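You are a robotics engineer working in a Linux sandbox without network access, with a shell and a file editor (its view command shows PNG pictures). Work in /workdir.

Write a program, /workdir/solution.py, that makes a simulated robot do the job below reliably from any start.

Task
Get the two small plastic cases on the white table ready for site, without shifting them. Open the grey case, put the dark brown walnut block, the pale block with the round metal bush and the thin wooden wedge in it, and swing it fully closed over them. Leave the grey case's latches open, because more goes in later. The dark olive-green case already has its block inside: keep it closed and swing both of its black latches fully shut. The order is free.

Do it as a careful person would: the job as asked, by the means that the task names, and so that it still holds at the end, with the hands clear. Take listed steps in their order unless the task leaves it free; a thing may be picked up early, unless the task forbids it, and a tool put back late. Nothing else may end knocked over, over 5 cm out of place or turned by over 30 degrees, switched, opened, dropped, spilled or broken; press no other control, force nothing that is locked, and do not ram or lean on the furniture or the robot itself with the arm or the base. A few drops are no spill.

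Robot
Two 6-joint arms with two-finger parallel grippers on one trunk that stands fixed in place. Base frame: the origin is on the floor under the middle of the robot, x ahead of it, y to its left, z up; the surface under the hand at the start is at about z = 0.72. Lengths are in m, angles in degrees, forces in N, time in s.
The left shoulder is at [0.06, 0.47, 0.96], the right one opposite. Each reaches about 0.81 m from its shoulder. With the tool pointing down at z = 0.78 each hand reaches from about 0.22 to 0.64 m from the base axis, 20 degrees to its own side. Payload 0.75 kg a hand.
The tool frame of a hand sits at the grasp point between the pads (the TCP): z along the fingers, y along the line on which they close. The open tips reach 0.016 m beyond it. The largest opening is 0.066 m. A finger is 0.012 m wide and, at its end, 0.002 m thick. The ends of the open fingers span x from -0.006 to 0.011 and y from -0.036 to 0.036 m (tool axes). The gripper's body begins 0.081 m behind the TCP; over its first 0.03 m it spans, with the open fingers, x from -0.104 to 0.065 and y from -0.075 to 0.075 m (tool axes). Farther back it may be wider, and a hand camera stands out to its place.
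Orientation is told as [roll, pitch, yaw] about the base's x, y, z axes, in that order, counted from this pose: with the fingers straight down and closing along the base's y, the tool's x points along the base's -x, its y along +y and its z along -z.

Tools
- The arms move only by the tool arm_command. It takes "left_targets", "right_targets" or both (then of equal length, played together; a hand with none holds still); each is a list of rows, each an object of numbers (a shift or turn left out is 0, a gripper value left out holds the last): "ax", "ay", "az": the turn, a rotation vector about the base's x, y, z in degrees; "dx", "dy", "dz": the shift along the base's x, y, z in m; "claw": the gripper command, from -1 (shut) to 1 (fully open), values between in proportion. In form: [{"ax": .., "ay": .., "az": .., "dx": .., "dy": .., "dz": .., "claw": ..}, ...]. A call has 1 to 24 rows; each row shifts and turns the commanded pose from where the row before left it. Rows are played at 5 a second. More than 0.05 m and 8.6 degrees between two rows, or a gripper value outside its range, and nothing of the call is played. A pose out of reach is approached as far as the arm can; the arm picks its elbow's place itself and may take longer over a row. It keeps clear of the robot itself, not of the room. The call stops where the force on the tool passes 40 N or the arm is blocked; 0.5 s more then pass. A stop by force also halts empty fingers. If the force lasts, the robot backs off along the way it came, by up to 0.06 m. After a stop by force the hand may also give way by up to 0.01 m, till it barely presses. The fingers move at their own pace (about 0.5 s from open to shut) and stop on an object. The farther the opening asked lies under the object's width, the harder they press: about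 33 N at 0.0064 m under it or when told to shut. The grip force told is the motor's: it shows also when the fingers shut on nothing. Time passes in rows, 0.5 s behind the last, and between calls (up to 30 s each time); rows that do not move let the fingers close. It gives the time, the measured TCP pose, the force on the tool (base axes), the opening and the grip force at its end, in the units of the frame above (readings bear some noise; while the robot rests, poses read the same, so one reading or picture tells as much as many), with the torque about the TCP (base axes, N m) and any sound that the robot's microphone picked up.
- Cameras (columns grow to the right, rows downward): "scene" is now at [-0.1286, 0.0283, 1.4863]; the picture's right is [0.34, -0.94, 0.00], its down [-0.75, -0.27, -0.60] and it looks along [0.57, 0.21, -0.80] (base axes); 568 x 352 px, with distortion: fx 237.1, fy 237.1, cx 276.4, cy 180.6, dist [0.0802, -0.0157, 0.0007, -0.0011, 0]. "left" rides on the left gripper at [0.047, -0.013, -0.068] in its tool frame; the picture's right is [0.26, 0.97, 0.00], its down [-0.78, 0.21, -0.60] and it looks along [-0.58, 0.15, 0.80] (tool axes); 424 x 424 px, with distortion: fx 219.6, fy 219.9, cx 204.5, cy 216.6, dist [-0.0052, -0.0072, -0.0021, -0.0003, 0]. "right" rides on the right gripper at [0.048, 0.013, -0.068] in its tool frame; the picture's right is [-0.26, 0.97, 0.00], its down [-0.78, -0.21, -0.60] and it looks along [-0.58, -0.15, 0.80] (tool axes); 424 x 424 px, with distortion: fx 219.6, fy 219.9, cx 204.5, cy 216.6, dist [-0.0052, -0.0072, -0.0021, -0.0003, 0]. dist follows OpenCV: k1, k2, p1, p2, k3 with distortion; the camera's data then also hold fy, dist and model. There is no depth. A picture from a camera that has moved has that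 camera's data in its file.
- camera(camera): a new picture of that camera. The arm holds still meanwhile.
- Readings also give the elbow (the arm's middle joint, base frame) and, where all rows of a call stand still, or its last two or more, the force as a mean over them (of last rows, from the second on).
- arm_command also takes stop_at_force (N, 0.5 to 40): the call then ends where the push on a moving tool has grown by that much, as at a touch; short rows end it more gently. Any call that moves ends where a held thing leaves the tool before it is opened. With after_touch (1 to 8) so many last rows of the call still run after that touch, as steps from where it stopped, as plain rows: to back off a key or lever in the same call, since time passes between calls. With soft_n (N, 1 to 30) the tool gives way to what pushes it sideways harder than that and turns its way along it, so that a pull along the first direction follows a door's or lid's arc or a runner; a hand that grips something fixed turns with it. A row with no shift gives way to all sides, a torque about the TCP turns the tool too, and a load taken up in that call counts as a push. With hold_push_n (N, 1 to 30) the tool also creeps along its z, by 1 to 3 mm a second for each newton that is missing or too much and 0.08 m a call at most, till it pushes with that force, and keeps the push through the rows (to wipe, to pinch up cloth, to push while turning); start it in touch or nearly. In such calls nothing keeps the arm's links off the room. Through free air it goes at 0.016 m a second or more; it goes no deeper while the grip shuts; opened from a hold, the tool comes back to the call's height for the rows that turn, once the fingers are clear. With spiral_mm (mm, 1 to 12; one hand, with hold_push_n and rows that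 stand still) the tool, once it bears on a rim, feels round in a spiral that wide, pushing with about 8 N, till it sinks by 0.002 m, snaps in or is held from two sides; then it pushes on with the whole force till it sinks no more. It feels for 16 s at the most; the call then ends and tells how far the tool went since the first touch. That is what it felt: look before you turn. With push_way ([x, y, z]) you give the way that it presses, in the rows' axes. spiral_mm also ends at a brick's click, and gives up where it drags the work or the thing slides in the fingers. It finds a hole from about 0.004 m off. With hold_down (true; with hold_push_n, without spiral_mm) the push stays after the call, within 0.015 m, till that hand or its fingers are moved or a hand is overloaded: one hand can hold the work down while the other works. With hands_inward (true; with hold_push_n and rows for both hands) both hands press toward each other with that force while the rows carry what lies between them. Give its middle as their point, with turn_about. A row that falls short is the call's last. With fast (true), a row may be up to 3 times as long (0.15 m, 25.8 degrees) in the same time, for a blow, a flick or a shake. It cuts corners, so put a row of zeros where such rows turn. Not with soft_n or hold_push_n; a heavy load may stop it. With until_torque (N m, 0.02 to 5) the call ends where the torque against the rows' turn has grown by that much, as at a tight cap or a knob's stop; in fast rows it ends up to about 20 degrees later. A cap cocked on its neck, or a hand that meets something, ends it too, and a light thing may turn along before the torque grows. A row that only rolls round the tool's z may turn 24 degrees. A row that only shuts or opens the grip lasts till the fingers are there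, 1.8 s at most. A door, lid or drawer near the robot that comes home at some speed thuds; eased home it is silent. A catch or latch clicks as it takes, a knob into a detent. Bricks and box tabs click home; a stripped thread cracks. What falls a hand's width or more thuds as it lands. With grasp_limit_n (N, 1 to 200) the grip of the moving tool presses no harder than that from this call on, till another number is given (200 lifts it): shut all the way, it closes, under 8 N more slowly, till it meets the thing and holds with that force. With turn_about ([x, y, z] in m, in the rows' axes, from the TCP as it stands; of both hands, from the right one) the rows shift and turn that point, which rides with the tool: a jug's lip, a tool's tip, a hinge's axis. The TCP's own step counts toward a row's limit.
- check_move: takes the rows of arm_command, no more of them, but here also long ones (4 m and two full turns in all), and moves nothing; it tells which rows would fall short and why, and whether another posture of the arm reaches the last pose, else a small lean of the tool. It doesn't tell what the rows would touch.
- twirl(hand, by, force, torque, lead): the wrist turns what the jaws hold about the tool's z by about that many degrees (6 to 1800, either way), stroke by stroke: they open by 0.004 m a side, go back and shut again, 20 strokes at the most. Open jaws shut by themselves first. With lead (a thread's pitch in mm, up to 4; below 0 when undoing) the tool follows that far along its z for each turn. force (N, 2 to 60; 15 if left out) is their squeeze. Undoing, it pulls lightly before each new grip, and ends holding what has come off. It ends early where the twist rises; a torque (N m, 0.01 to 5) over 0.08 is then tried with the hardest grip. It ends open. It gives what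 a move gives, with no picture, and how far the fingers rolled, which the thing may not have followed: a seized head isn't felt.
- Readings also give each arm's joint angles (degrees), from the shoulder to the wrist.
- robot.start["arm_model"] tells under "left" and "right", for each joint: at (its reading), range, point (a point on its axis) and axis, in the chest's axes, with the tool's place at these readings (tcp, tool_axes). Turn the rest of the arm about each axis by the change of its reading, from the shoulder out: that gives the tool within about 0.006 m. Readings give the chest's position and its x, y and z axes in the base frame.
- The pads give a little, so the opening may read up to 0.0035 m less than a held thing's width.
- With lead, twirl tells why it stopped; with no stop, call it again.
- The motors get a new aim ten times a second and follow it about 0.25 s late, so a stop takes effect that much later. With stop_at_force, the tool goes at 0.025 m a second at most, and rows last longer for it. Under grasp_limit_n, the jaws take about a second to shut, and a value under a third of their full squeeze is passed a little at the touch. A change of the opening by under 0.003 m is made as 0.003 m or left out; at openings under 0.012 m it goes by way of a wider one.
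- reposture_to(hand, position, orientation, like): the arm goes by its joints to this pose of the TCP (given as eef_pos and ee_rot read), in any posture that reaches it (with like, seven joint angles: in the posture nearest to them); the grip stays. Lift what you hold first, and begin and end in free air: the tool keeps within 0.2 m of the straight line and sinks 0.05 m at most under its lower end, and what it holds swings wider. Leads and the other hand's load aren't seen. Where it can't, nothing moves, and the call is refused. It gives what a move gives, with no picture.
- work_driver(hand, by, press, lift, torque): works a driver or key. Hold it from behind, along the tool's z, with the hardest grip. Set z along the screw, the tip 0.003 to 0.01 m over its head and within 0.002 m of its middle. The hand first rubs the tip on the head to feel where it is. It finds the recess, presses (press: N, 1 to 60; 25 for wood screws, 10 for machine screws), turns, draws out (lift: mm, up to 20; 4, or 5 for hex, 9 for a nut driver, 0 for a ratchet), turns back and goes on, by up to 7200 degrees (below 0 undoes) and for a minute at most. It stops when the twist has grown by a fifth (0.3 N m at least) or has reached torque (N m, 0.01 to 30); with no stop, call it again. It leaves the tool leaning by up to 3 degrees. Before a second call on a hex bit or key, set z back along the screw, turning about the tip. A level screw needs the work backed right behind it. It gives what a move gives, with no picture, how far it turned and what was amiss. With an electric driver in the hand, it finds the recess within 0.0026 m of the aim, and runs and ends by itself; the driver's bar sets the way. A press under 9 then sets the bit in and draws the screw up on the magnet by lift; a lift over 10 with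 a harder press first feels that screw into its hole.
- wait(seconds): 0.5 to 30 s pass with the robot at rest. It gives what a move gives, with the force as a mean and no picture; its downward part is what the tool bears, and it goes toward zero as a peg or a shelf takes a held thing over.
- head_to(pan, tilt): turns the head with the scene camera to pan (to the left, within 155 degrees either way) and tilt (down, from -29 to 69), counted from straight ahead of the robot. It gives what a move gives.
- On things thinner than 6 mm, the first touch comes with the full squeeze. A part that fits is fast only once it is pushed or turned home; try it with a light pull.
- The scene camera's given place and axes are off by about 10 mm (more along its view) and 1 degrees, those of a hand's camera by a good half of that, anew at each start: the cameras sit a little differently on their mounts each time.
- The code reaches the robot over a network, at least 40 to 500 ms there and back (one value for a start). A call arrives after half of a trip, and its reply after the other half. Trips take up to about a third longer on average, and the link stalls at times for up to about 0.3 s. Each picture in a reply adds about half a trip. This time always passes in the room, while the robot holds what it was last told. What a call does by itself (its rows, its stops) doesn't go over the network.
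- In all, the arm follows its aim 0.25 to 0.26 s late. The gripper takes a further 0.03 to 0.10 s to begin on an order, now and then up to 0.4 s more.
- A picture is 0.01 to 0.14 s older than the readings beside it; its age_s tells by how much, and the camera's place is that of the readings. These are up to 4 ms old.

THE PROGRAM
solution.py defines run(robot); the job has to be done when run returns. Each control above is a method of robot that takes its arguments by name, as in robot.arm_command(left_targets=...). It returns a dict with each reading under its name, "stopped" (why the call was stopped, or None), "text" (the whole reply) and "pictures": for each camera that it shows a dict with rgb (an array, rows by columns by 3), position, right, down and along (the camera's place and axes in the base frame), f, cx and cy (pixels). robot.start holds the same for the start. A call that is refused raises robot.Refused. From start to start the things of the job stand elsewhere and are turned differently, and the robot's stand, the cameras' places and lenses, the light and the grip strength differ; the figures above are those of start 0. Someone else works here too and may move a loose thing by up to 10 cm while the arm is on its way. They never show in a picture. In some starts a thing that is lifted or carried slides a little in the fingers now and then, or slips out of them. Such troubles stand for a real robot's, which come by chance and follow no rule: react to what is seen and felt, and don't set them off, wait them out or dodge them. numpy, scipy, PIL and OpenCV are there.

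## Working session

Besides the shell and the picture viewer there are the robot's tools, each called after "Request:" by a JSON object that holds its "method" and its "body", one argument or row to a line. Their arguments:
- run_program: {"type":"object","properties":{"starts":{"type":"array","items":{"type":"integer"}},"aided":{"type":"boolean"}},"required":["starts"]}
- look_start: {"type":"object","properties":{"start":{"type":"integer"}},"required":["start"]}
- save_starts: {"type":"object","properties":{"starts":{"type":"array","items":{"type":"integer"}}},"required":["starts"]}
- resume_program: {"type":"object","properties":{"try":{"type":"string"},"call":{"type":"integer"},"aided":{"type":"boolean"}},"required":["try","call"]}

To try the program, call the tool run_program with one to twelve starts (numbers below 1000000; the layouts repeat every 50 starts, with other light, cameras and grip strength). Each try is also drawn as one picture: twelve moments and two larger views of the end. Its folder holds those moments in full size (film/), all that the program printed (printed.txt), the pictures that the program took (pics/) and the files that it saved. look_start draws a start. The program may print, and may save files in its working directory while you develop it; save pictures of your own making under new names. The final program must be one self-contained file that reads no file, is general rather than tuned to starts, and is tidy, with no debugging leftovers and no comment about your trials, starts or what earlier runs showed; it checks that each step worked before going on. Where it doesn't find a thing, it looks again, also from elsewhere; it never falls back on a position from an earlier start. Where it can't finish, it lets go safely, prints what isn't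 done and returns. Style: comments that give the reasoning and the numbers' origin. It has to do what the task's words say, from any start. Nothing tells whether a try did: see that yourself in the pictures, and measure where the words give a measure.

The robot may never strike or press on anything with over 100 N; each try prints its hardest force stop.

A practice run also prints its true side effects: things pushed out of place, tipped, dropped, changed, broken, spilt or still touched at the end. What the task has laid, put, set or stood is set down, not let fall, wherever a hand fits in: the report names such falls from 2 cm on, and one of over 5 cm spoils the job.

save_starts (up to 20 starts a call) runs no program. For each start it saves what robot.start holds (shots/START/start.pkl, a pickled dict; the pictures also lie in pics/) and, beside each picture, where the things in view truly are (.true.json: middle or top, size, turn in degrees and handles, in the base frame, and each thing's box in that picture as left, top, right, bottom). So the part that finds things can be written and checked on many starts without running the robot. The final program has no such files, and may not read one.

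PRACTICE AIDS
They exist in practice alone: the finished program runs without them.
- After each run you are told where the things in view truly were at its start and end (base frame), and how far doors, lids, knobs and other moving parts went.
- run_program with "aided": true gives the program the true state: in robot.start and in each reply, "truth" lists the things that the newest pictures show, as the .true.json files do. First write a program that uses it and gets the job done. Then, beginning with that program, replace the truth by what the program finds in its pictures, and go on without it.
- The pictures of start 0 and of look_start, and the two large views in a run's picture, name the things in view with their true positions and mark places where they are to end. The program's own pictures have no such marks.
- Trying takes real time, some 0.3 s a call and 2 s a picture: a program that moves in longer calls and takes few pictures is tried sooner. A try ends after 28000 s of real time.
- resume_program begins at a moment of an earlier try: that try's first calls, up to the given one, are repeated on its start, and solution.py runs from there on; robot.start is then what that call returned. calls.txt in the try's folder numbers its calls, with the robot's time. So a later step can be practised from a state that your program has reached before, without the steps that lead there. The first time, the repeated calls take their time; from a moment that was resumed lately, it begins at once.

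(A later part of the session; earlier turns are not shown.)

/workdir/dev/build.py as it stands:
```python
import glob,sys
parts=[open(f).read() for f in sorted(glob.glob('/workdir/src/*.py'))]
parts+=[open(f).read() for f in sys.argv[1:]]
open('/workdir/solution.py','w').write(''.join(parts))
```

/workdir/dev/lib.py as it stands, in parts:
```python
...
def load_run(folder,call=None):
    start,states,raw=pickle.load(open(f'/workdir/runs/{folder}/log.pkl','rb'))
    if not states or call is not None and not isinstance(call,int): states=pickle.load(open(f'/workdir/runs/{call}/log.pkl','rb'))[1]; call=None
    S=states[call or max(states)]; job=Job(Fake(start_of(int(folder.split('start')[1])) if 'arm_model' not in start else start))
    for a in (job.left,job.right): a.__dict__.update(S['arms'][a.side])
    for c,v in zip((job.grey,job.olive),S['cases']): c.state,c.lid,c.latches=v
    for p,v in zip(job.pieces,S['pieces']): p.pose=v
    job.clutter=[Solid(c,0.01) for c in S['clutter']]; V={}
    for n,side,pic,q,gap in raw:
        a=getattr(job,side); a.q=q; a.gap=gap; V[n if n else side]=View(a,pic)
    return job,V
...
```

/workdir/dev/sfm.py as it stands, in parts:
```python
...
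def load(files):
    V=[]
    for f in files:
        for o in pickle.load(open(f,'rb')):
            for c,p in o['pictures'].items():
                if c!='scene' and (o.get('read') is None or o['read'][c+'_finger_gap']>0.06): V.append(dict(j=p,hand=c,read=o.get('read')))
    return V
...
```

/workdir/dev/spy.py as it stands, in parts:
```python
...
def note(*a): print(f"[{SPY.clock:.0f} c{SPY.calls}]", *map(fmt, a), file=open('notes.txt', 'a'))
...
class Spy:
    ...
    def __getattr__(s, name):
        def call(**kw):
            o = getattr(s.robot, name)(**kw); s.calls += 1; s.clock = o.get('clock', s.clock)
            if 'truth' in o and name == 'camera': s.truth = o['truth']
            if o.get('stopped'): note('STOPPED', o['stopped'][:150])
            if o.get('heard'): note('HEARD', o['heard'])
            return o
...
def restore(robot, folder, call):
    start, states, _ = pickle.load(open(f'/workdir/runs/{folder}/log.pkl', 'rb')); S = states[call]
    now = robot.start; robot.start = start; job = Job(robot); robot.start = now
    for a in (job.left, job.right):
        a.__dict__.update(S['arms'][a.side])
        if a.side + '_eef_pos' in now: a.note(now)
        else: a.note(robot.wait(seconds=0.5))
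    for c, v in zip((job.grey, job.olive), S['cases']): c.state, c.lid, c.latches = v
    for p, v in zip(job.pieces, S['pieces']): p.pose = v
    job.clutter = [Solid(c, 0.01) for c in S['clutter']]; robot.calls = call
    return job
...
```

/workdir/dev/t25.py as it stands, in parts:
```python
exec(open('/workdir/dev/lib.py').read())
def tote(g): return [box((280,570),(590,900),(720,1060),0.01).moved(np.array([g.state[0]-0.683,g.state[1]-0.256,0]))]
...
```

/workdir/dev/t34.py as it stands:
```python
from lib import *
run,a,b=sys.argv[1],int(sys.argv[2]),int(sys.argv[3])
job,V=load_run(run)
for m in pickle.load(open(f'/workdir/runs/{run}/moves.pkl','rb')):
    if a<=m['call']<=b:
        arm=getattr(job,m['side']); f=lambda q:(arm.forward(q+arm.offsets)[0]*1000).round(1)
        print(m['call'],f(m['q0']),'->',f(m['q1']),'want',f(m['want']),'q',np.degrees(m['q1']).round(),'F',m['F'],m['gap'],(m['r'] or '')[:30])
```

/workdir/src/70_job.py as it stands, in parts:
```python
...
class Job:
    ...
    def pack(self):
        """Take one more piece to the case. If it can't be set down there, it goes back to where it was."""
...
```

```bash
cd /workdir && python3 - <<'E'
p='dev/spy.py'; s=open(p).read()
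s=s.replace("now = robot.start; robot.start = start;","start = pickle.load(open(f'/workdir/shots/{int(folder.split(\"start\")[1])}/start.pkl', 'rb'))\n    now = robot.start; robot.start = start;")
s=s.replace("            if o.get('heard')","            extra = {k: v for k, v in o.items() if k not in s.start and k not in ('heard', 'truth', 'stopped', 'pictures') and 'joints allow' not in k}\n            odd = [l for l in o['text'].split('\\n') if l.split(':')[0] not in o and l]\n            if (extra or odd) and name != 'camera': note('EXTRA', extra, odd)\n            if o.get('heard')")
open(p,'w').write(s)
p='dev/lib.py'; s=open(p).read()
s=s.replace("if 'arm_model' not in start else start","if 'left' not in start.get('pictures',{}) or 'arm_model' not in start else start")
open(p,'w').write(s)
E
cat > dev/e6.py <<'E'
def main(robot):
    job = restore(robot, '025_start6', 143); arm = job.left
    try: job.pack()
    except Trouble as e: note(e, arm.reply['text'])
    robot.camera(camera='scene')
E
python3 dev/build.py dev/spy.py dev/e6.py; cd dev;  python3 t34.py 025_start6 140 163 | cut -c1-190
```

```text
141 [466.8 226.5 757.3] -> [467.3 227.4 798.1] want [466.6 227.  797.2] q [30. 36. 88.  2. 56. 33.] F [-1.8  1.  -8.4] 0.066 
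142 [467.3 227.4 798.1] -> [468.3 225.4 855. ] want [466.6 227.  852.2] q [30. 31. 84.  2. 65. 33.] F [-0.1  0.7 -8.9] 0.066 
145 [468.3 225.4 855. ] -> [229.  117.4 807.4] want [283.   97.2 797.6] q [ 71.  35.  92. -14.  75. 139.] F [-4.5 16.   3.8] 0.046 it fell short
148 [228.9 117.4 807.2] -> [245.1 142.2 834.6] want [ 330.  250. 1000.] q [ 68.  24. 104. -14.  64. 122.] F [  4.1 -14.9  -5.8] 0.066 it fell short
150 [245.1 142.2 834.6] -> [311.7 170.1 855.2] want [440. 250. 960.] q [ 48.  18. 106.   5.  58.  78.] F [ 10.5 -12.   -3.2] 0.066 it fell short
152 [311.7 170.1 855.2] -> [276.1 176.5 829.7] want [440. 360. 960.] q [ 55.  15. 118.  -4.  45.  94.] F [  6.9 -11.9  -6.6] 0.066 it fell short
154 [276.1 176.5 829.7] -> [259.1 225.  911.5] want [ 320.  360. 1050.] q [ 45.  -8. 130.  15.  45.  58.] F [  8.7 -10.8  -3.6] 0.066 it fell short
155 [259.1 225.  911.5] -> [222.  144.9 831.2] want [270. 280. 930.] q [ 65.   9. 129.  -8.  25. 125.] F [-2.7  9.1  3.3] 0.066 it fell short
156 [222.  144.9 831.2] -> [221.8 144.  831.6] want [300. 140. 970.] q [ 65.   9. 129.  -8.  24. 125.] F [-2.5  6.7  5.3] 0.066 it fell short
158 [221.8 144.  831.6] -> [228.4 142.7 836.7] want [380. 120. 960.] q [ 63.   9. 128.  -1.  27. 116.] F [-5.3  9.5 -0.1] 0.066 it fell short
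160 [228.4 142.7 836.7] -> [224.2 145.3 832.9] want [ 330.  120. 1040.] q [ 62.   9. 128.   3.  26. 108.] F [-2.6  2.  -8.7] 0.066 it fell short
162 [224.2 145.3 832.9] -> [240.5 201.5 863. ] want [ 300.  360. 1020.] q [ 49.   1. 131.  20.  39.  74.] F [ 2.7 -5.3 -7. ] 0.066 it fell short
```

Request:
{"method": "resume_program", "body": {
  "try": "025_start6",
  "call": 153,
  "aided": true
}}

```text
start 6: the program ran to its end; ended at 268 s after 3 calls; force stops 0; side effects: jig case lid was changed; picture: runs/026_start6/film.png
truly, at the start (base frame, m): rough walnut block middle [0.391, 0.404, 0.74], turned -11.0 degrees; bushed block middle [0.302, 0.244, 0.741], turned 71.0 degrees; left latch middle [0.374, -0.02, 0.804], turned to 70.0 degrees (shut 0.0, open 70.0); right latch middle [0.374, -0.161, 0.804], turned to 70.0 degrees (shut 0.0, open 70.0); oak wedge middle [0.299, 0.136, 0.729], turned -114.0 degrees; hinge jig case lid middle [0.548, -0.09, 0.854], turned to -0.0 degrees (shut 0.0, open 105.0); right latch middle [0.364, 0.133, 0.765], turned to 70.0 degrees (shut 0.0, open 70.0); hinge jig case middle [0.529, -0.09, 0.776], turned -90.0 degrees; brass bush middle [0.301, 0.244, 0.765], slid to 0.0 (shut 0.0, open 0.016); left latch middle [0.364, 0.274, 0.765], turned to 70.0 degrees (shut 0.0, open 70.0); pull jig case lid middle [0.537, 0.205, 0.815], turned to -0.0 degrees (shut 0.0, open 105.0); shop rag middle [0.468, 0.151, 0.721], its own corners [[0.614, 0.04, 0.721], [0.572, 0.295, 0.721], [0.332, 0.26, 0.721], [0.373, 0.004, 0.721]], 100% lying open; pull jig case middle [0.519, 0.205, 0.757], turned -90.0 degrees
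truly, at the end (base frame, m): rough walnut block middle [0.391, 0.404, 0.74], turned -11.0 degrees; pull jig case inside top [0.539, 0.205, 0.726], turned -90.0 degrees; bushed block middle [0.464, 0.225, 0.747], turned 0.0 degrees; left latch middle [0.401, -0.02, 0.825], turned to 0.1 degrees (shut 0.0, open 70.0); right latch middle [0.401, -0.161, 0.824], turned to 0.0 degrees (shut 0.0, open 70.0); oak wedge middle [0.299, 0.136, 0.729], turned -114.0 degrees; left latch middle [0.364, 0.274, 0.765], turned to 70.0 degrees (shut 0.0, open 70.0); shop rag middle [0.468, 0.151, 0.721], its own corners [[0.614, 0.04, 0.721], [0.572, 0.295, 0.721], [0.332, 0.26, 0.721], [0.373, 0.004, 0.721]], 100% lying open; brass bush middle [0.464, 0.225, 0.771], slid to 0.0 (shut 0.0, open 0.016); pull jig case middle [0.519, 0.205, 0.757], turned -90.0 degrees; hinge jig case middle [0.529, -0.09, 0.776], turned -90.0 degrees; hinge jig case lid middle [0.548, -0.091, 0.854], turned to -0.0 degrees (shut 0.0, open 105.0)
truly, parts that move: left latch turns from 0 (shut) to 70 (open) degrees: 70 at the start, 0.1 to 70 on the way, 0.1 at the end; right latch turns from 0 (shut) to 70 (open) degrees: 70 at the start, 0 to 70 on the way, 0 at the end; hinge jig case lid turns from 0 (shut) to 105 (open) degrees: -0 at the start, -0 to -0 on the way, -0 at the end; right latch turns from 0 (shut) to 70 (open) degrees: 70 at the start, 70 to 70 on the way, 70 at the end; brass bush slides from 0 (shut) to 16 (open) mm: 0 at the start, 0 to 0 on the way, 0 at the end; left latch turns from 0 (shut) to 70 (open) degrees: 70 at the start, 70 to 70 on the way, 70 at the end; pull jig case lid turns from 0 (shut) to 105 (open) degrees: -0 at the start, -0 to 80.9 on the way, 80.9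 at the end; left latch turns from 0 (shut) to 70 (open) degrees: 70 at the start, 70 to 70 on the way, 70 at the end
cpu 1
```

```bash
cd /workdir && cut -c1-420 runs/026*/notes.txt | head -40; ls runs/026*/pics
```

```text
[0 c143] pack wedge cost 1.8 room 3 hold [ 8.  0. 10.] shift [0. 0. 4.]
[268 c145] EXTRA {'left hand out of reach, approached as far as the arm can': "row 5 (row 5: the arm would meet the robot's body; short by 0.003 m and 1.0 degrees)"} []
[268 c145] the left arm was stopped: it fell short clock: 267.7
left_eef_pos: [0.2266, 0.1163, 0.8087]
left_ee_rot: [7.6, -24.4, 59.6]
left_wrist_force: [-4.0, 14.7, 2.1]
left_wrist_torque: [-0.34, 0.03, 0.0]
left_finger_gap: 0.046
left_grasp_force: 0.2
left_joint angles: [71.3, 35.4, 0.0, 91.6, -13.3, 75.5, 138.4]
left_elbow: [0.1312, 0.259, 1.17]
left hand out of reach, approached as far as the arm can: row 5 (row 5: the arm would meet the robot's body; short by 0.003 m and 1.0 degrees)
right_eef_pos: [0.2941, -0.3205, 1.0338]
right_ee_rot: [2.3, 9.3, 18.5]
right_wrist_force: [-0.3, -0.1, -0.6]
right_wrist_torque: [0.14, -0.13, 0.05]
right_finger_gap: 0.066
right_grasp_force: 0.0
right_joint angles: [29.7, -9.4, 0.0, 106.1, 4.0, 92.1, 11.1]
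right_elbow: [0.0681, -0.4652, 1.266]
left joints allow a turn about the tool's z of: [90.0, 0.0]
chest position: [-0.0, 0.0, 0.9601]
chest axes: [[1.0, 0.0, 0.0], [0.0, 1.0, 0.0], [0.0, 0.0, 1.0]]
head pan, tilt: [12.5, 49.9]
184_left.json
184_left.png
188_scene.json
188_scene.png
```

```bash
cd /workdir && wc -l src/* && cat src/10_arm.py
```

```text
  296 src/10_arm.py
  118 src/20_view.py
  182 src/30_shapes.py
  183 src/40_calib.py
  196 src/50_find.py
  149 src/60_plan.py
  457 src/70_job.py
 1581 total
import contextlib
import copy
import functools
import itertools

import cv2
import numpy as np
from scipy.ndimage import gaussian_filter1d
from scipy.spatial import ConvexHull
from scipy.spatial.transform import Rotation

UP = np.array([0.0, 0.0, 1.0])
TOOL_DOWN = np.diag([-1.0, 1.0, -1.0])      # the tool's axes at roll = pitch = yaw = 0
FULL_GAP = 0.066
TABLE = 0.72


class Trouble(Exception):
    """A step that did not work; the text says what was seen."""


def turn(vector):
    """Rotation matrix of a rotation vector in radians."""
    return cv2.Rodrigues(np.asarray(vector, float))[0]


def turn_between(a, b):
    """Rotation vector, in radians, that takes the axes a to the axes b."""
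    return Rotation.from_matrix(b @ a.T).as_rotvec()


def about(axis, degrees):
    return turn(np.eye(3)["xyz".index(axis)] * np.radians(degrees))


def tool_axes(roll=0.0, pitch=0.0, yaw=0.0):
    return about("z", yaw) @ about("y", pitch) @ about("x", roll) @ TOOL_DOWN


def unit(v):
    return v / np.maximum(np.linalg.norm(v, axis=-1, keepdims=True), 1e-12)


def joined(a, b):
    """The pose b, given in the frame a."""
    return a[0] + a[1] @ b[0], a[1] @ b[1]


def inverted(pose):
    return -pose[1].T @ pose[0], pose[1].T


def raised(pose, height):
    return pose[0] + height * UP, pose[1]


def backed(pose, length):
    """A tool pose drawn back along the fingers."""
    return pose[0] - length * pose[1][:, 2], pose[1]


def apart(a, b):
    """How far two poses differ, at the most, for points 0.05 m from their origin."""
    return np.linalg.norm(a[0] - b[0]) + 0.05 * np.linalg.norm(turn_between(a[1], b[1]))


def cross(a, b):
    """np.cross, without its overhead on small arrays."""
    return a[..., [1, 2, 0]] * b[..., [2, 0, 1]] - a[..., [2, 0, 1]] * b[..., [1, 2, 0]]


def steps(a, b, length, angle):
    """Poses from a (left out) to b, no more than that length and angle apart."""
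    shift, spin = b[0] - a[0], turn_between(a[1], b[1])
    count = int(np.ceil(max(np.linalg.norm(shift) / length, np.linalg.norm(spin) / angle, 1e-3)))
    return [(a[0] + shift * k / count, turn(spin * k / count) @ a[1]) for k in range(1, count + 1)]


# ---------------------------------------------------------------- the arms

class Arm:
    """One arm, worked in true poses.

    The motors' readings differ from the true joint angles by fixed offsets, and the hand's
    camera sits off its nominal mount. Both are found by calibrate(); from then on every pose
    that goes in or out of this class is a true one.
    """

    JOINTS = [0, 1, 3, 4, 5, 6]             # the third entry of the readings is no joint

    def __init__(self, robot, side):
        self.robot, self.side = robot, side
        start = robot.start
        model = start["arm_model"][side]
        chest, chest_axes = np.array(start["chest position"]), np.array(start["chest axes"])
        self.at = np.radians(model["at"])[self.JOINTS]
        self.limits = np.radians(model["range"])[self.JOINTS]
        self.points = chest + np.array(model["point"])[self.JOINTS] @ chest_axes
        self.axes = unit(np.array(model["axis"])[self.JOINTS] @ chest_axes)
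        self.tcp = chest + np.array(model["tcp"]) @ chest_axes
        self.tool = Rotation.from_matrix((np.array(model["tool_axes"]) @ chest_axes).T).as_matrix()
        self.offsets = np.zeros(6)
        self.note(start)
        self.command = self.read
        self.sag = np.zeros(6)              # shift and turn by which the command must lead, besides the play
        self.lead, self.slack = np.zeros(6), np.zeros(6)    # each joint's last lead, and its play beyond the usual
        place, axes = camera_pose(start["pictures"][side])
        self.nominal_mount = (self.read[1].T @ (place - self.read[0]), self.read[1].T @ axes)
        self.mount = self.nominal_mount
        self.white = np.zeros(3)            # the table's colour in this hand's camera
        self.heard = ""

    def forward(self, q):
        """Tool place and axes, and each joint's point and axis, at the joint angles q."""
        axes, shift, points, ways = np.eye(3), np.zeros(3), [], []
        for point, axis, angle in zip(self.points, self.axes, q - self.at):
            points.append(axes @ point + shift)
            ways.append(axes @ axis)
            axes = axes @ turn(axis * angle)
            shift = points[-1] - axes @ point
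        return axes @ self.tcp + shift, axes @ self.tool, np.array(points), np.array(ways)

    def inverse(self, place, axes, q):
        """Joint angles near q for a tool pose (damped Newton steps), and whether they reach it."""
        q = q.copy()
        for _ in range(40):
            p, r, points, ways = self.forward(q)
            error = np.r_[place - p, 0.2 * turn_between(r, axes)]
            if np.abs(error).max() < 1e-5:
                return q, True
            jacobian = np.r_[cross(ways, p - points).T, 0.2 * ways.T]
            step = np.linalg.solve(jacobian.T @ jacobian + 1e-6 * np.eye(6), jacobian.T @ error)
            q += step * min(1.0, 0.3 / np.abs(step).max())
        return q, False

    def note(self, reply):
        """Take the readings of a reply."""
        self.reply = reply
        self.read = (np.array(reply[self.side + "_eef_pos"]), tool_axes(*reply[self.side + "_ee_rot"]))
        rounded = np.radians(reply[self.side + "_joint angles"])[self.JOINTS]
        self.q = self.polish(*self.read, rounded)
        self.gap = reply[self.side + "_finger_gap"]
        self.force = np.array(reply[self.side + "_wrist_force"])

    def polish(self, place, axes, q):
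        """The angles are told to 0.1 degree only; the pose is finer, except near a singularity."""
        finer, reached = self.inverse(place, axes, q)
        return finer if reached and np.abs(finer - q).max() < 0.1 else q

    @property
    def pose(self):
        return self.forward(self.q + self.offsets)[:2]

    def solve(self, pose, near=None):
        """True joint angles for a pose, or None if it is out of reach or at a joint's end.

        Without near, the posture is the usual one, with the elbow up and the wrist not flipped.
        """
        if near is None:
            wrist = pose[0] - 0.2 * pose[1][:, 2] - self.points[0]
            heading = np.arctan2(wrist[1], wrist[0]) * self.axes[0, 2]
            near = np.r_[heading, np.radians([15, 85, 0, 70, 0])]
            _, axes, _, ways = self.forward(near)
            near[5] = turn_between(axes, pose[1]) @ ways[5]
        q, reached = self.inverse(*pose, near)
        q[5] = (q[5] + np.pi) % (2 * np.pi) - np.pi
        room = np.minimum(q - self.offsets - self.limits[:, 0], self.limits[:, 1] - q + self.offsets)
        return q if reached and room.min() > 0.04 else None

    def play(self, q):
        """How far friction lets each joint trail its command, as measured on moves through free air.

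        At the shoulder it grows with the load, that is, with how far out the hand is.
        """
        place, axes = self.forward(q)[:2]
        out = np.linalg.norm((place - 0.1 * axes[:, 2] - self.points[1])[:2])
        return np.maximum(np.radians([0.15, 0.38 + 1.5 * out, 0.38, 0.12, 0.2, 0.18]) + self.slack, 0.001)

    def send(self, rows, **options):
        reply = self.robot.arm_command(**{self.side + "_targets": rows}, **options)
        self.note(reply)
        self.heard += str(reply.get("heard", ""))
        return reply["stopped"]

    def move(self, *poses, pace=0.03, claw=None, free=True, **options):
        """Take the tool through these poses by at most pace (m) a row. Returns why it stopped, or None.

        The way starts at the measured pose, and each joint's command leads by its play. What a move
        falls short is made good in the next, unless the hand is not free but guided by a thing.
        """
        path, last = [self.q + self.offsets], self.pose
        for pose in poses:
            for step in steps(last, pose, pace, min(0.11, 4 * pace)):
                path.append(self.solve(step, path[-1]))
                if path[-1] is None or np.abs(path[-1] - path[-2]).max() > 1:
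                    raise Trouble(f"the {self.side} arm can't reach {pose[0].round(3)}")
            last = pose
        shift, spin = self.sag[:3], turn(self.sag[3:])
        lead = self.inverse(self.command[0] - shift, spin.T @ self.command[1], self.q)[0] - self.q
        commands = [self.command]
        for k, (a, b) in enumerate(zip(path, path[1:])):
            play = self.play(b)
            lead = np.clip(lead + play * (b - a) / 0.0005, -play, play)
            for q in ([a, b] if k == 0 else [b]):       # the first row only takes up the play
                place, axes = self.forward(q - self.offsets + lead)[:2]
                commands += steps(commands[-1], (place + shift, spin @ axes), 0.048, 0.145)     # a row's limits
        rows = []
        for a, b in zip(commands, commands[1:]):
            values = np.r_[b[0] - a[0], np.degrees(turn_between(a[1], b[1]))]
            rows.append(dict(zip(("dx", "dy", "dz", "ax", "ay", "az"), values.tolist())))
            if claw is not None:
                rows[-1]["claw"] = 2 * claw / FULL_GAP - 1
        for first in range(0, len(rows), 24):
            stopped = self.send(rows[first:first + 24], **options)
            if stopped:
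                self.command = self.read        # after a stop the robot goes on from where it stands
                return stopped
        self.command = commands[-1]
        if np.linalg.norm(last[0] - self.pose[0]) > 0.03 or np.linalg.norm(turn_between(self.pose[1], last[1])) > 0.12:
            return "it fell short"
        if free:
            self.learn(path[-1] - path[0], path[-1] - self.q - self.offsets, lead)
        return None

    def learn(self, way, short, lead):
        """Learn from how far (joint angles) a move fell short.

        Where a joint has turned back on a short way, half of that is put down to its play: then the
        lead for the other direction stays as it was, and small corrections don't swing to and fro.
        """
        if np.abs(way[:3]).max() < 0.15:
            short = 0.8 * short
            half = np.where(lead * self.lead < 0, short / 2, 0)
            self.slack = np.clip(self.slack + half * np.sign(lead), -0.003, 0.006)
            short -= half
        else:
            self.slack /= 2
        self.lead = lead
        now, wanted = self.forward(self.q), self.forward(self.q + short)
        self.sag += np.r_[wanted[0] - now[0], turn_between(now[1], wanted[1])]

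    def go(self, *poses, **options):
        """A move that nothing is meant to stop. With the elbow stretched, friction alone can; then it goes on."""
        for _ in range(3):
            stopped = self.move(*poses, **options)
            if not stopped:
                return
            if "force" not in stopped or self.q[2] > np.radians(60):
                break
            poses = poses[np.argmin([apart(pose, self.pose) for pose in poses]):]
        raise Trouble(f"the {self.side} arm was stopped: {stopped}")

    def reach(self, pose, within=0.001, **options):
        """Move through free air until the tool is that near the pose."""
        for _ in range(5):
            self.go(pose, **options)
            if np.abs(self.pose[0] - pose[0]).max() < within:
                return

    def feel(self, pose, pace):
        """A short move; says whether it arrived or something held it back.

        The joints give about 0.5 mm for each newton, which tells a touch better than the force reading does.
        """
        way, learnt = unit(pose[0] - self.pose[0]), (self.sag.copy(), self.slack.copy())
        self.go(pose, pace=pace)
        note("   feel", ((self.pose[0] - pose[0]) * 1000).round(1), self.force)
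        if (pose[0] - self.pose[0]) @ way < 0.006:
            return True
        self.sag, self.slack = learnt
        return False

    def way(self, *poses):
        """Close-set poses and joint angles on straight lines through far ones, or None if out of reach.

        The tool turns as it would if the joints went evenly, so it goes round the way that they allow.
        """
        way = [(self.pose, self.q + self.offsets)]
        for pose in poses:
            (first, start), goal = way[-1], self.solve(pose)
            if goal is None:
                return None
            count = int(max(np.linalg.norm(pose[0] - first[0]) / 0.029, np.abs(goal - start).max() / 0.08)) + 1
            for t in np.arange(1, count + 1) / count:
                step = first[0] + (pose[0] - first[0]) * t, self.forward(start + (goal - start) * t)[1]
                q = self.solve(step, way[-1][1])
                if q is None or np.abs(q - way[-1][1]).max() > 0.6:
                    return None
                way.append((step, q))
        return way[1:]

    def grip(self, gap, **options):
        self.send([{"claw": 2 * gap / FULL_GAP - 1}] * 3, **options)

    def look(self):
        return View(self, self.robot.camera(camera=self.side)["pictures"][self.side])
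```

```bash
cd /workdir && cat src/70_job.py | head -420
```

```text
# ---------------------------------------------------------------- the job

# Tool places and [roll, pitch, yaw] for looking over the table. They turn each joint both ways,
# which the calibration needs. The last of each list is where that hand waits.
SURVEY = {
    "left": [((0.33, 0.25, 1.00), (0, 15, -15)), ((0.44, 0.25, 0.96), (0, 25, -15)), ((0.44, 0.36, 0.96), (0, 12, -50)),
             ((0.32, 0.36, 1.05), (-15, 5, -30)), ((0.27, 0.28, 0.93), (0, -12, 0)), ((0.30, 0.14, 0.97), (12, 5, 15)),
             ((0.38, 0.12, 0.96), (15, 5, 45)), ((0.33, 0.12, 1.04), (0, 12, -20)), ((0.30, 0.36, 1.02), (0, 10, 0))],
    "right": [((0.33, -0.09, 1.02), (0, 12, 15)), ((0.40, -0.12, 0.97), (0, 18, 15)), ((0.40, -0.24, 0.98), (0, 12, 50)),
              ((0.32, -0.24, 1.07), (15, 5, 30)), ((0.26, -0.12, 0.95), (0, -12, 0)), ((0.28, -0.02, 0.99), (-5, 5, -15)),
              ((0.34, 0.00, 0.98), (8, -5, -40)), ((0.30, -0.32, 1.02), (0, 10, 20))]}
LID_OPEN = 82       # the lid's weight is over the hinge here, and it is still clear of what stands behind
CASE_SEEN = 0.42    # a case's edges have a strength of 0.5 to 0.6 where it stands


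def survey_poses(arm):
    return [(np.array(place), tool_axes(*angles)) for place, angles in SURVEY[arm.side]]


def lever(arm, case, point, slope, gap=FULL_GAP):
    """The tool's pose that has its lower fingertip at a point of the case's frame.

    The jaws stand one over the other and point at the hinge, sloping down by that many degrees.
    Each hand is rolled to the side on which its wrist has room.
    """
    axes = about("y", slope - 90) @ about("z", -90 if arm.side == "left" else 90) @ TOOL_DOWN
    tip = FINGERTIP - [0, np.sign(axes[2, 1]) * gap / 2, 0]
    return joined(case.frame, (point - axes @ tip, axes))


def fit_case(case, views, guess, spread):
    """The case's state near a guess that may be off by spread (m), and its edges' strength."""
    return fit(views, lambda state: case.put(state).solids(), guess, [spread, spread, min(spread, 0.003), 300 * spread])


def fit_lid(case, views, guesses):
    """The lid's angle, the shift by which the case shows off its place, and the edges' strength.

    Without the shift, a camera that is 2 mm off would pass for a turn of the lid by 3 degrees.
    A low lid is judged against the case's body; for an upright one, a shift ahead is a turn.
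    """
    def fit_from(guess):
        def solids(state):
            other = case.put(case.state + np.r_[state[1:], 0], lid=state[0])
            return other.solids() if guess < 30 else other.lid_solids()

        return fit(views, solids, [guess, 0, 0, 0], [1, 0.003, 0.003, 0.003] if guess < 30 else [2, 1e-6, 0.003, 0.003])

    state, strength = max(map(fit_from, guesses), key=lambda found: found[1])
    note("lid", (state * [1, 1000, 1000, 1000]).round(1), round(strength, 2))
    return state[0], state[1:], strength


class Job:
    def __init__(self, robot):
        self.robot = robot
        self.left, self.right = Arm(robot, "left"), Arm(robot, "right")
        self.grey, self.olive = Case("grey case", 74), Case("olive case", 113)
        self.pieces, self.clutter = pieces(), []

    # ------------------------------------------------------------ getting about

    def obstacles(self, without=None):
        things = [self.grey, self.olive] + [piece for piece in self.pieces if piece.pose is not None]
        return self.clutter + [solid for thing in things if thing is not without for solid in thing.solids()]

    def travel(self, arm, goal, carried=None, claw=None, least=0.003):
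        """Go to a pose by the lowest way that stays 0.02 m clear of things, or as clear as its ends are."""
        obstacles = self.obstacles(carried) + [TABLE_TOP]
        load = carried.solids(joined(inverted(arm.pose), carried.pose)) if carried else []

        def room(pose, q):
            return clearance(hand_at(pose, max(arm.gap, claw or 0)) + moved(load, *pose) + forearm_at(arm, q), obstacles)

        start, end = arm.pose, arm.solve(goal)
        if end is None or room(goal, end) < least:
            raise Trouble(f"the {arm.side} hand can't get to {goal[0].round(3)}")
        enough = min(0.02, room(start, arm.q + arm.offsets) - 0.002, room(goal, end) - 0.002)
        for height, nearer in itertools.product((0, 0.86, 0.90, 0.95, 1.0), (0, 0.08)):
            over = [(np.maximum(pose[0], height * UP - [0, 9, 0]) - [nearer, 0, 0], pose[1]) for pose in (start, goal)]
            way = arm.way(*over, goal)
            if way and all(room(*step) >= enough for step in way):
                arm.go(*[pose for pose, _ in way], claw=claw)
                return
        raise Trouble(f"the {arm.side} hand finds no clear way to {goal[0].round(3)}")

    def views_from(self, arm, poses):
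        """Pictures from those of the poses that are open to the hand."""
        views = []
        for pose in poses:
            with contextlib.suppress(Trouble):
                self.travel(arm, pose, claw=FULL_GAP, least=0.02)
                views.append(arm.look())
        return views

    def withdraw(self, arm):
        """Let go, and draw the hand back along its fingers if it is down among the things."""
        arm.grip(min(arm.gap + 0.008, FULL_GAP), grasp_limit_n=200)
        if clearance(hand_at(arm.pose, arm.gap), self.obstacles() + [TABLE_TOP]) < 0.025:
            for goal in (backed(arm.pose, 0.07), raised(arm.pose, 0.07)):
                if arm.solve(goal) is not None:
                    arm.move(goal, pace=0.01)
                    return

    # ------------------------------------------------------------ finding things

    def survey(self):
        """Calibrate both arms and find the cases and the pieces; if need be, again from a little higher."""
        arms = [self.left, self.right]
        views = [View(arm, self.robot.start["pictures"][arm.side]) for arm in arms]
        self.right.go(survey_poses(self.right)[-1], claw=FULL_GAP)
        for rise in (0, 0.02, 0.04):
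            for arm in arms:
                for pose in survey_poses(arm):
                    arm.go(raised(pose, rise), pace=0.04, claw=FULL_GAP)
                    views.append(arm.look())
            if calibrate(arms, views) and self.find_case(self.grey, views) and self.find_case(self.olive, views):
                self.clutter = tall_things(views, [self.grey, self.olive])
                self.find_pieces([view for view in views if view.arm is self.left], self.pieces)
                return
            views = []
        raise Trouble("the cases are nowhere to be seen")

    def find_case(self, case, views):
        """Find a case with its lid as it was last seen; says whether it did."""
        guesses = case_guesses(views, case, 3) if case.lid < 30 else [case.state]
        state, _ = max((fit_case(case, views, guess, 0.006) for guess in guesses), key=lambda found: found[1])
        state, strength = fit_case(case, views, state, 0.002)
        note(case.name, state.round(4), round(strength, 2))
        if strength > CASE_SEEN:
            case.state = state
        return strength > CASE_SEEN

    def refit_case(self, case, views):
        """Correct a case's place from near views, which share the arm's present error."""
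        state, strength = fit_case(case, views, case.state, 0.003)
        note("refit", case.name, ((state - case.state) * [1000, 1000, 1000, 1]).round(1), round(strength, 2))
        if strength < CASE_SEEN:
            raise Trouble(f"the {case.name} doesn't show where it was")
        case.state = state

    def find_pieces(self, views, wanted):
        """The big ones first, so that the wedge isn't taken for a part of them."""
        for piece in wanted:
            piece.pose = None
        for piece in wanted[::-1]:
            strength, pose = find_piece(views, piece, self.obstacles())
            note(piece.name, pose, round(strength, 2), truth_of(piece))
            piece.pose = pose if strength > piece.least else None

    def look_again(self, arm):
        """Find out afresh how things stand on that arm's side."""
        views = self.views_from(arm, survey_poses(arm))
        if arm is self.right:
            self.find_case(self.olive, views)
            return
        angle, _, strength = fit_lid(self.grey, views, range(0, 106, 7))
        self.grey.lid = max(angle, 0.0) if strength > 0.3 else 0.0
        self.find_case(self.grey, views)
        self.find_pieces(views, [piece for piece in self.pieces if self.grey.lid > 70 or not self.is_packed(piece)])

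    # ------------------------------------------------------------ the olive case's latches

    def shut_latch(self, which):
        """Swing a latch up with the lower fingertip, till it snaps over the lid."""
        arm, case = self.right, self.olive

        def behind(angle, out=0.0):
            # While the latch leans out, it is its finger tab, 9.5 mm high, that rests on the sloping pad.
            off = np.interp(angle, [0, 10, 30, 55, 70], [0.001, 0.0025, 0.0062, 0.0095, 0.0127]) + out
            return lever(arm, case, LATCH_PIVOTS[which] + about("y", -angle) @ [-off, 0, 0.042], 35)

        self.travel(arm, backed(behind(LATCH_OPEN, 0.007), 0.10), claw=FULL_GAP)
        views = [arm.look()]
        arm.reach(backed(behind(LATCH_OPEN, 0.007), 0.04), 0.002)
        self.refit_case(case, views + [arm.look()])
        arm.reach(backed(behind(LATCH_OPEN, 0.007), 0.025), 0.001, pace=0.01)
        arm.go(behind(LATCH_OPEN, 0.007), pace=0.006)
        arm.heard = ""
        for angle in (62, 50, 38, 28, 20, 14, 10, 7, 4, 1, -2):     # small steps at the end, so as not to push the case
            arm.go(behind(angle), pace=0.004)
            if "click" in arm.heard:
                break
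        arm.go(behind(angle, 0.01), pace=0.004)
        arm.go(backed(behind(angle, 0.01), 0.04), pace=0.01)
        view, body = arm.look(), case.lid_solids() + moved(case.body + case.front, *case.frame)
        fits = [fit([view], lambda state: case.put(latches=[state[0]] * 2).latch_solids(which), [guess], [2], body)
                for guess in (0, 12, 25, 40, 55, LATCH_OPEN)]
        seen = max(fits, key=lambda found: found[1])[0][0]
        note("latch", which, angle, [(round(a[0]), round(b, 2)) for a, b in fits])
        if seen > (20 if "click" in arm.heard else 3):              # the picture tells small angles less surely
            case.latches[which] = seen
            raise Trouble("a latch of the olive case has not taken")
        case.latches[which] = 0

    # ------------------------------------------------------------ the grey lid

    def open_lid(self):
        """Lift the lid by its lip with the lower fingertip, along its arc."""
        arm, case = self.left, self.grey
        first = max(case.lid - 1, 0)

        def under_lip(angle, out=0.0):
            return lever(arm, case, about("y", angle) @ [-0.2885 - out, 0, 0.001 + 0.006 * min((angle - first) / 5, 1)],
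                         np.interp(angle, [20, LID_OPEN], [35, 18]))

        self.travel(arm, backed(under_lip(first, 0.012), 0.08), claw=FULL_GAP)
        views = [arm.look()]
        arm.reach(backed(under_lip(first, 0.012), 0.03), 0.002)
        self.refit_case(case, views + [arm.look()])
        arm.reach(under_lip(first, 0.014), 0.0008, pace=0.01)
        arm.go(under_lip(first), pace=0.004)
        angles = [first] + [angle for angle in (4, 12, 22, 34, 46, 58, 68, 76, LID_OPEN) if angle > first + 2]
        for a, b in zip(angles, angles[1:]):        # in short moves, each of which corrects the last one's lag
            arm.go(*[under_lip(angle) for angle in np.linspace(a, b, 5)[1:]], pace=0.008)
        arm.go(backed(under_lip(LID_OPEN), 0.03), pace=0.006)
        arm.go(backed(under_lip(LID_OPEN), 0.10))
        angle, _, strength = fit_lid(case, [arm.look()], [LID_OPEN])
        if strength < 0.3:
            raise Trouble("the grey lid has not stayed open")
        case.lid = angle

    def close_lid(self):
        """Pinch the lid's front wall and draw it over; then let it ride down on the lower pad.

        Upright, the lid has to be pulled. Under 55 degrees its weight takes over, and the jaws
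        open and turn to the slope at which the finger can be drawn out from under it.
        """
        arm, case, shift = self.left, self.grey, np.zeros(3)

        def under_rim(angle, slope, gap, below=0.0):
            """The lower pad bears the front wall's inner or outer edge, 0.018 m behind its tip."""
            edge = about("y", angle) @ [-0.276 if angle > slope else -0.2825, 0, 0] + shift * angle / LID_OPEN
            return lever(arm, case, edge + about("y", slope) @ [0.018, 0, -below], slope, gap)

        def round_wall():
            return under_rim(case.lid, 5, 0.04, 0.008)      # the wall and its lip are 0.021 m thick

        if case.lid < 56:
            raise Trouble("the grey lid hangs half open")
        self.travel(arm, backed(round_wall(), 0.10), claw=0.04)
        views = [arm.look()]
        arm.reach(backed(round_wall(), 0.045), 0.002)
        angle, shift, strength = fit_lid(case, views + [arm.look()], [case.lid - 5, case.lid, case.lid + 5])
        if strength < 0.3:
            raise Trouble("the grey lid doesn't show where it was")
        case.lid = angle
        arm.reach(backed(round_wall(), 0.03), 0.001, pace=0.01)
        arm.go(round_wall(), pace=0.008)
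        arm.grip(0, grasp_limit_n=4)                        # lightly, so that the wall can turn between the pads
        note("pinch", arm.gap)
        for angle in np.linspace(case.lid, 56, 5)[1:]:      # erring low presses the case down; high would lift it
            arm.go(under_rim(angle, 5, 0.021), pace=0.008, free=False)
            note("   pull", arm.gap, ((arm.pose[0] - under_rim(angle, 5, 0.021)[0]) * 1000).round(1), arm.force)
            if arm.gap < 0.01:
                raise Trouble("the grey lid is not between the fingers")
        for angle, slope, gap in ((53, 8, 0.025), (50, 14, 0.033), (46, 22, 0.045), (42, 30, 0.058), (36, 35, FULL_GAP)):
            arm.go(under_rim(angle, slope, gap), pace=0.008, claw=gap, grasp_limit_n=200)
        for a, b in ((36, 24), (24, 12), (12, 6), (6, 3)):
            arm.go(*[under_rim(angle, 35, FULL_GAP) for angle in np.linspace(a, b, 4)[1:]], pace=0.008)
        for x in (-0.278, -0.286, -0.294, -0.305):          # the lip slides down the pad till the lid is home
            arm.go(lever(arm, case, np.array([x, 0, 0.004]), 35), pace=0.003)
        arm.go(backed(arm.pose, 0.05), pace=0.01)
        angle, _, strength = fit_lid(case, [arm.look()], (0, 3, 6, 10))
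        if strength < CASE_SEEN or angle > 1.2:
            raise Trouble("the grey lid is not fully closed")
        case.lid = 0.0

    # ------------------------------------------------------------ the pieces

    def is_packed(self, piece):
        """Whether a piece was last seen between the grey case's walls and low enough for the lid."""
        if piece.pose is None:
            return False
        corners = self.grey.local(np.vstack([solid.corners for solid in piece.solids()]))
        within = (corners[:, :2] > INSIDE[:, 0] - 0.006) & (corners[:, :2] < INSIDE[:, 1] + 0.006)
        return within.all() and corners[:, 2].max() < 0.012

    def loose(self):
        return [piece for piece in self.pieces if not self.is_packed(piece)]

    def free_spots(self, piece):
        others = [other.solids() if self.is_packed(other) else other.at_home(self.grey)
                  for other in self.pieces if other is not piece]
        return spots(piece, self.grey, sum(others, []))

    def choose(self):
        """The next piece and its grasp: in the order of the list, but one that a neighbour cramps may wait."""
        options, loose = [], [piece for piece in self.loose() if piece.pose is not None]
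        for piece in loose:
            grasp = best_grasp(self.left, piece, self.free_spots(piece), self.obstacles(piece))
            if grasp:
                neighbours = [solid for other in loose if other is not piece for solid in other.solids()]
                if grasp.room > 0.006 and grasp.cost < 3 or clearance(piece.solids(), neighbours) >= 0.03:
                    return piece, grasp
                options.append((piece, grasp))
        if not options:
            raise Trouble(f"there is no room to grasp the {loose[0].name}" if loose else
                          f"the {self.loose()[0].name} is nowhere to be seen")
        return options[0]

    def approach(self, piece, grasp):
        """Bring the open hand over a piece. Returns False if things have been moved, so that the plan is out of date."""
        arm = self.left
        self.travel(arm, backed(joined(piece.pose, grasp.hold), 0.07), claw=grasp.gap)
        for length in (0.07, grasp.depth + 0.012):
            arm.reach(backed(joined(piece.pose, grasp.hold), length), 0.002, pace=0.015)
            views, changed = [arm.look()], False
            for thing in [piece] + [other for other in self.loose() if other is not piece and other.pose is not None]:
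                strength, pose = follow_piece(views, thing, self.obstacles(thing))
                note("near", thing.name, pose, round(strength, 2), truth_of(thing))
                if strength < thing.least and thing is piece:
                    raise Trouble(f"the {piece.name} doesn't show where it was")
                far = strength > thing.least and apart(pose, thing.pose) > 0.012
                if thing is piece or far and np.linalg.norm(pose[0] - piece.pose[0]) < 0.13:
                    thing.pose, changed = pose, changed or far
            if changed:
                arm.go(backed(arm.pose, 0.075 - length))
                return False
        return True

    def holds(self, grasp):
        """The pads give a little, so the opening reads up to 3.5 mm less than the width."""
        return grasp.width - 0.005 < self.left.gap < grasp.width + 0.003

    def pick(self, piece, grasp):
        """Go down round the piece, grip it, and raise it to the carrying height."""
        arm, tool = self.left, joined(piece.pose, grasp.hold)
        arm.reach(backed(tool, grasp.depth + 0.005), 0.0008, pace=0.006)
        if not all(arm.feel(backed(tool, length), 0.006) for length in (grasp.depth - 0.009, 0)):
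            piece.banned.append(tool[0])
            raise Trouble(f"a finger has met something beside the {piece.name}")
        arm.grip(0)
        note("gap", arm.gap)
        if not self.holds(grasp):
            raise Trouble(f"the {piece.name} is not between the fingers as it should be")
        grasp.hold = joined(inverted(piece.pose), arm.pose)
        if grasp.shift[:2].any():
            arm.go(raised(tool, grasp.shift[2]), (tool[0] + grasp.shift, tool[1]), pace=0.005)
        arm.go((tool[0] + grasp.shift + (CARRY - grasp.shift[2]) * UP, tool[1]), pace=0.015)

    def refit_hold(self, piece, grasp):
        """See how the piece sits in the fingers: it can slide along the pads and swing about their axis."""
        view = self.left.look()

        def held(state):
            return joined(joined((view.tcp, view.tool), (state[:3], about("y", state[3]))), inverted(grasp.hold))

        fits = [fit([view], lambda state: piece.solids(held(state)), [x, 0, z, swing], [0.004, 0.001, 0.004, 4], (), piece.colour)
                for x, z, swing in itertools.product((0, -0.012, 0.012), (0, 0.012), (0, -14, 14))]
        state, strength = max(fits, key=lambda found: found[1] + 0.03 * (found is fits[0]))
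        note("in hand", (state * [1000, 1000, 1000, 1]).round(1), round(strength, 2), round(fits[0][1], 2), "gap", self.left.gap, held(state), truth_of(piece))
        if not self.holds(grasp):
            raise Trouble(f"the {piece.name} has slipped out")
        piece.pose = held(state)
        grasp.hold = joined(inverted(piece.pose), (view.tcp, view.tool))
        return strength > 0.8 * piece.least

    def set_down(self, piece, grasp, spot):
        """Lower the held piece on to a spot and let go; says whether nothing was in the way."""
        arm = self.left
        self.travel(arm, raised(joined(spot, grasp.hold), CARRY), piece)
        if not self.refit_hold(piece, grasp):
            return False
        tool = joined(spot, grasp.hold)
        arm.reach(raised(tool, CARRY), 0.004)
        if not all(arm.feel(raised(tool, height), 0.01) for height in (0.06, 0.035, 0.012)):
            arm.go(raised(tool, CARRY), pace=0.015)
            return False
        arm.feel(tool, 0.004)
        arm.grip(grasp.release)
        piece.pose = spot
        arm.go(raised(tool, 0.04), pace=0.01)
        arm.go(raised(tool, CARRY))
        return True

    def pack(self):
        """Take one more piece to the case. If it can't be set down there, it goes back to where it was."""
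        piece, grasp = self.choose()
        note("pack", piece.name, "cost", round(grasp.cost, 1), "room", round(grasp.room * 1000), "hold", (grasp.hold[0] * 1000).round(), "shift", (grasp.shift * 1000).round())
        if not self.approach(piece, grasp):
            return
        origin, spot, placed = (piece.pose[0] + grasp.shift * [1, 1, 0], piece.pose[1]), None, False
        self.pick(piece, grasp)
        try:
            self.refit_hold(piece, grasp)
            _, spot = best_spot(self.left, grasp.hold, grasp.release, self.free_spots(piece), self.obstacles(piece))
            placed = spot is not None and self.set_down(piece, grasp, spot)
        finally:
            if not placed and self.holds(grasp):
                self.put_back(piece, grasp, origin)
        if not placed:
            raise Trouble(f"the {piece.name} could not be set down in the case")
        views = [self.left.look()]
        strength, pose = fit_piece(views, piece, spot, [0.004, 0.004, 0.003, 0, 0, 3], self.obstacles(piece))
        note("set", pose, ((pose[0] - spot[0]) * 1000).round(1), round(strength, 2), truth_of(piece))
        if strength < piece.least:
            raise Trouble(f"the {piece.name} doesn't show where it was set down")
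        piece.pose = pose

    def put_back(self, piece, grasp, origin):
        """Lower a piece that is still held to where it came from or, failing that, to what is under it."""
        arm = self.left
        with contextlib.suppress(Trouble):
            arm.go(raised(arm.pose, max(joined(origin, grasp.hold)[0][2] + CARRY - arm.pose[0][2], 0)), pace=0.015)
            piece.pose = joined(arm.pose, inverted(grasp.hold))
            self.travel(arm, raised(joined(origin, grasp.hold), CARRY), piece)
        while self.holds(grasp) and arm.feel(raised(arm.pose, -0.012), 0.006):
            pass

    # ------------------------------------------------------------ the whole

    def persist(self, arm, next_step, failures):
        """Do steps while there are any. After one that fails, draw back and look again, up to so many times."""
        for _ in range(failures + 12):
            step = next_step()
            if step is None:
                break
```

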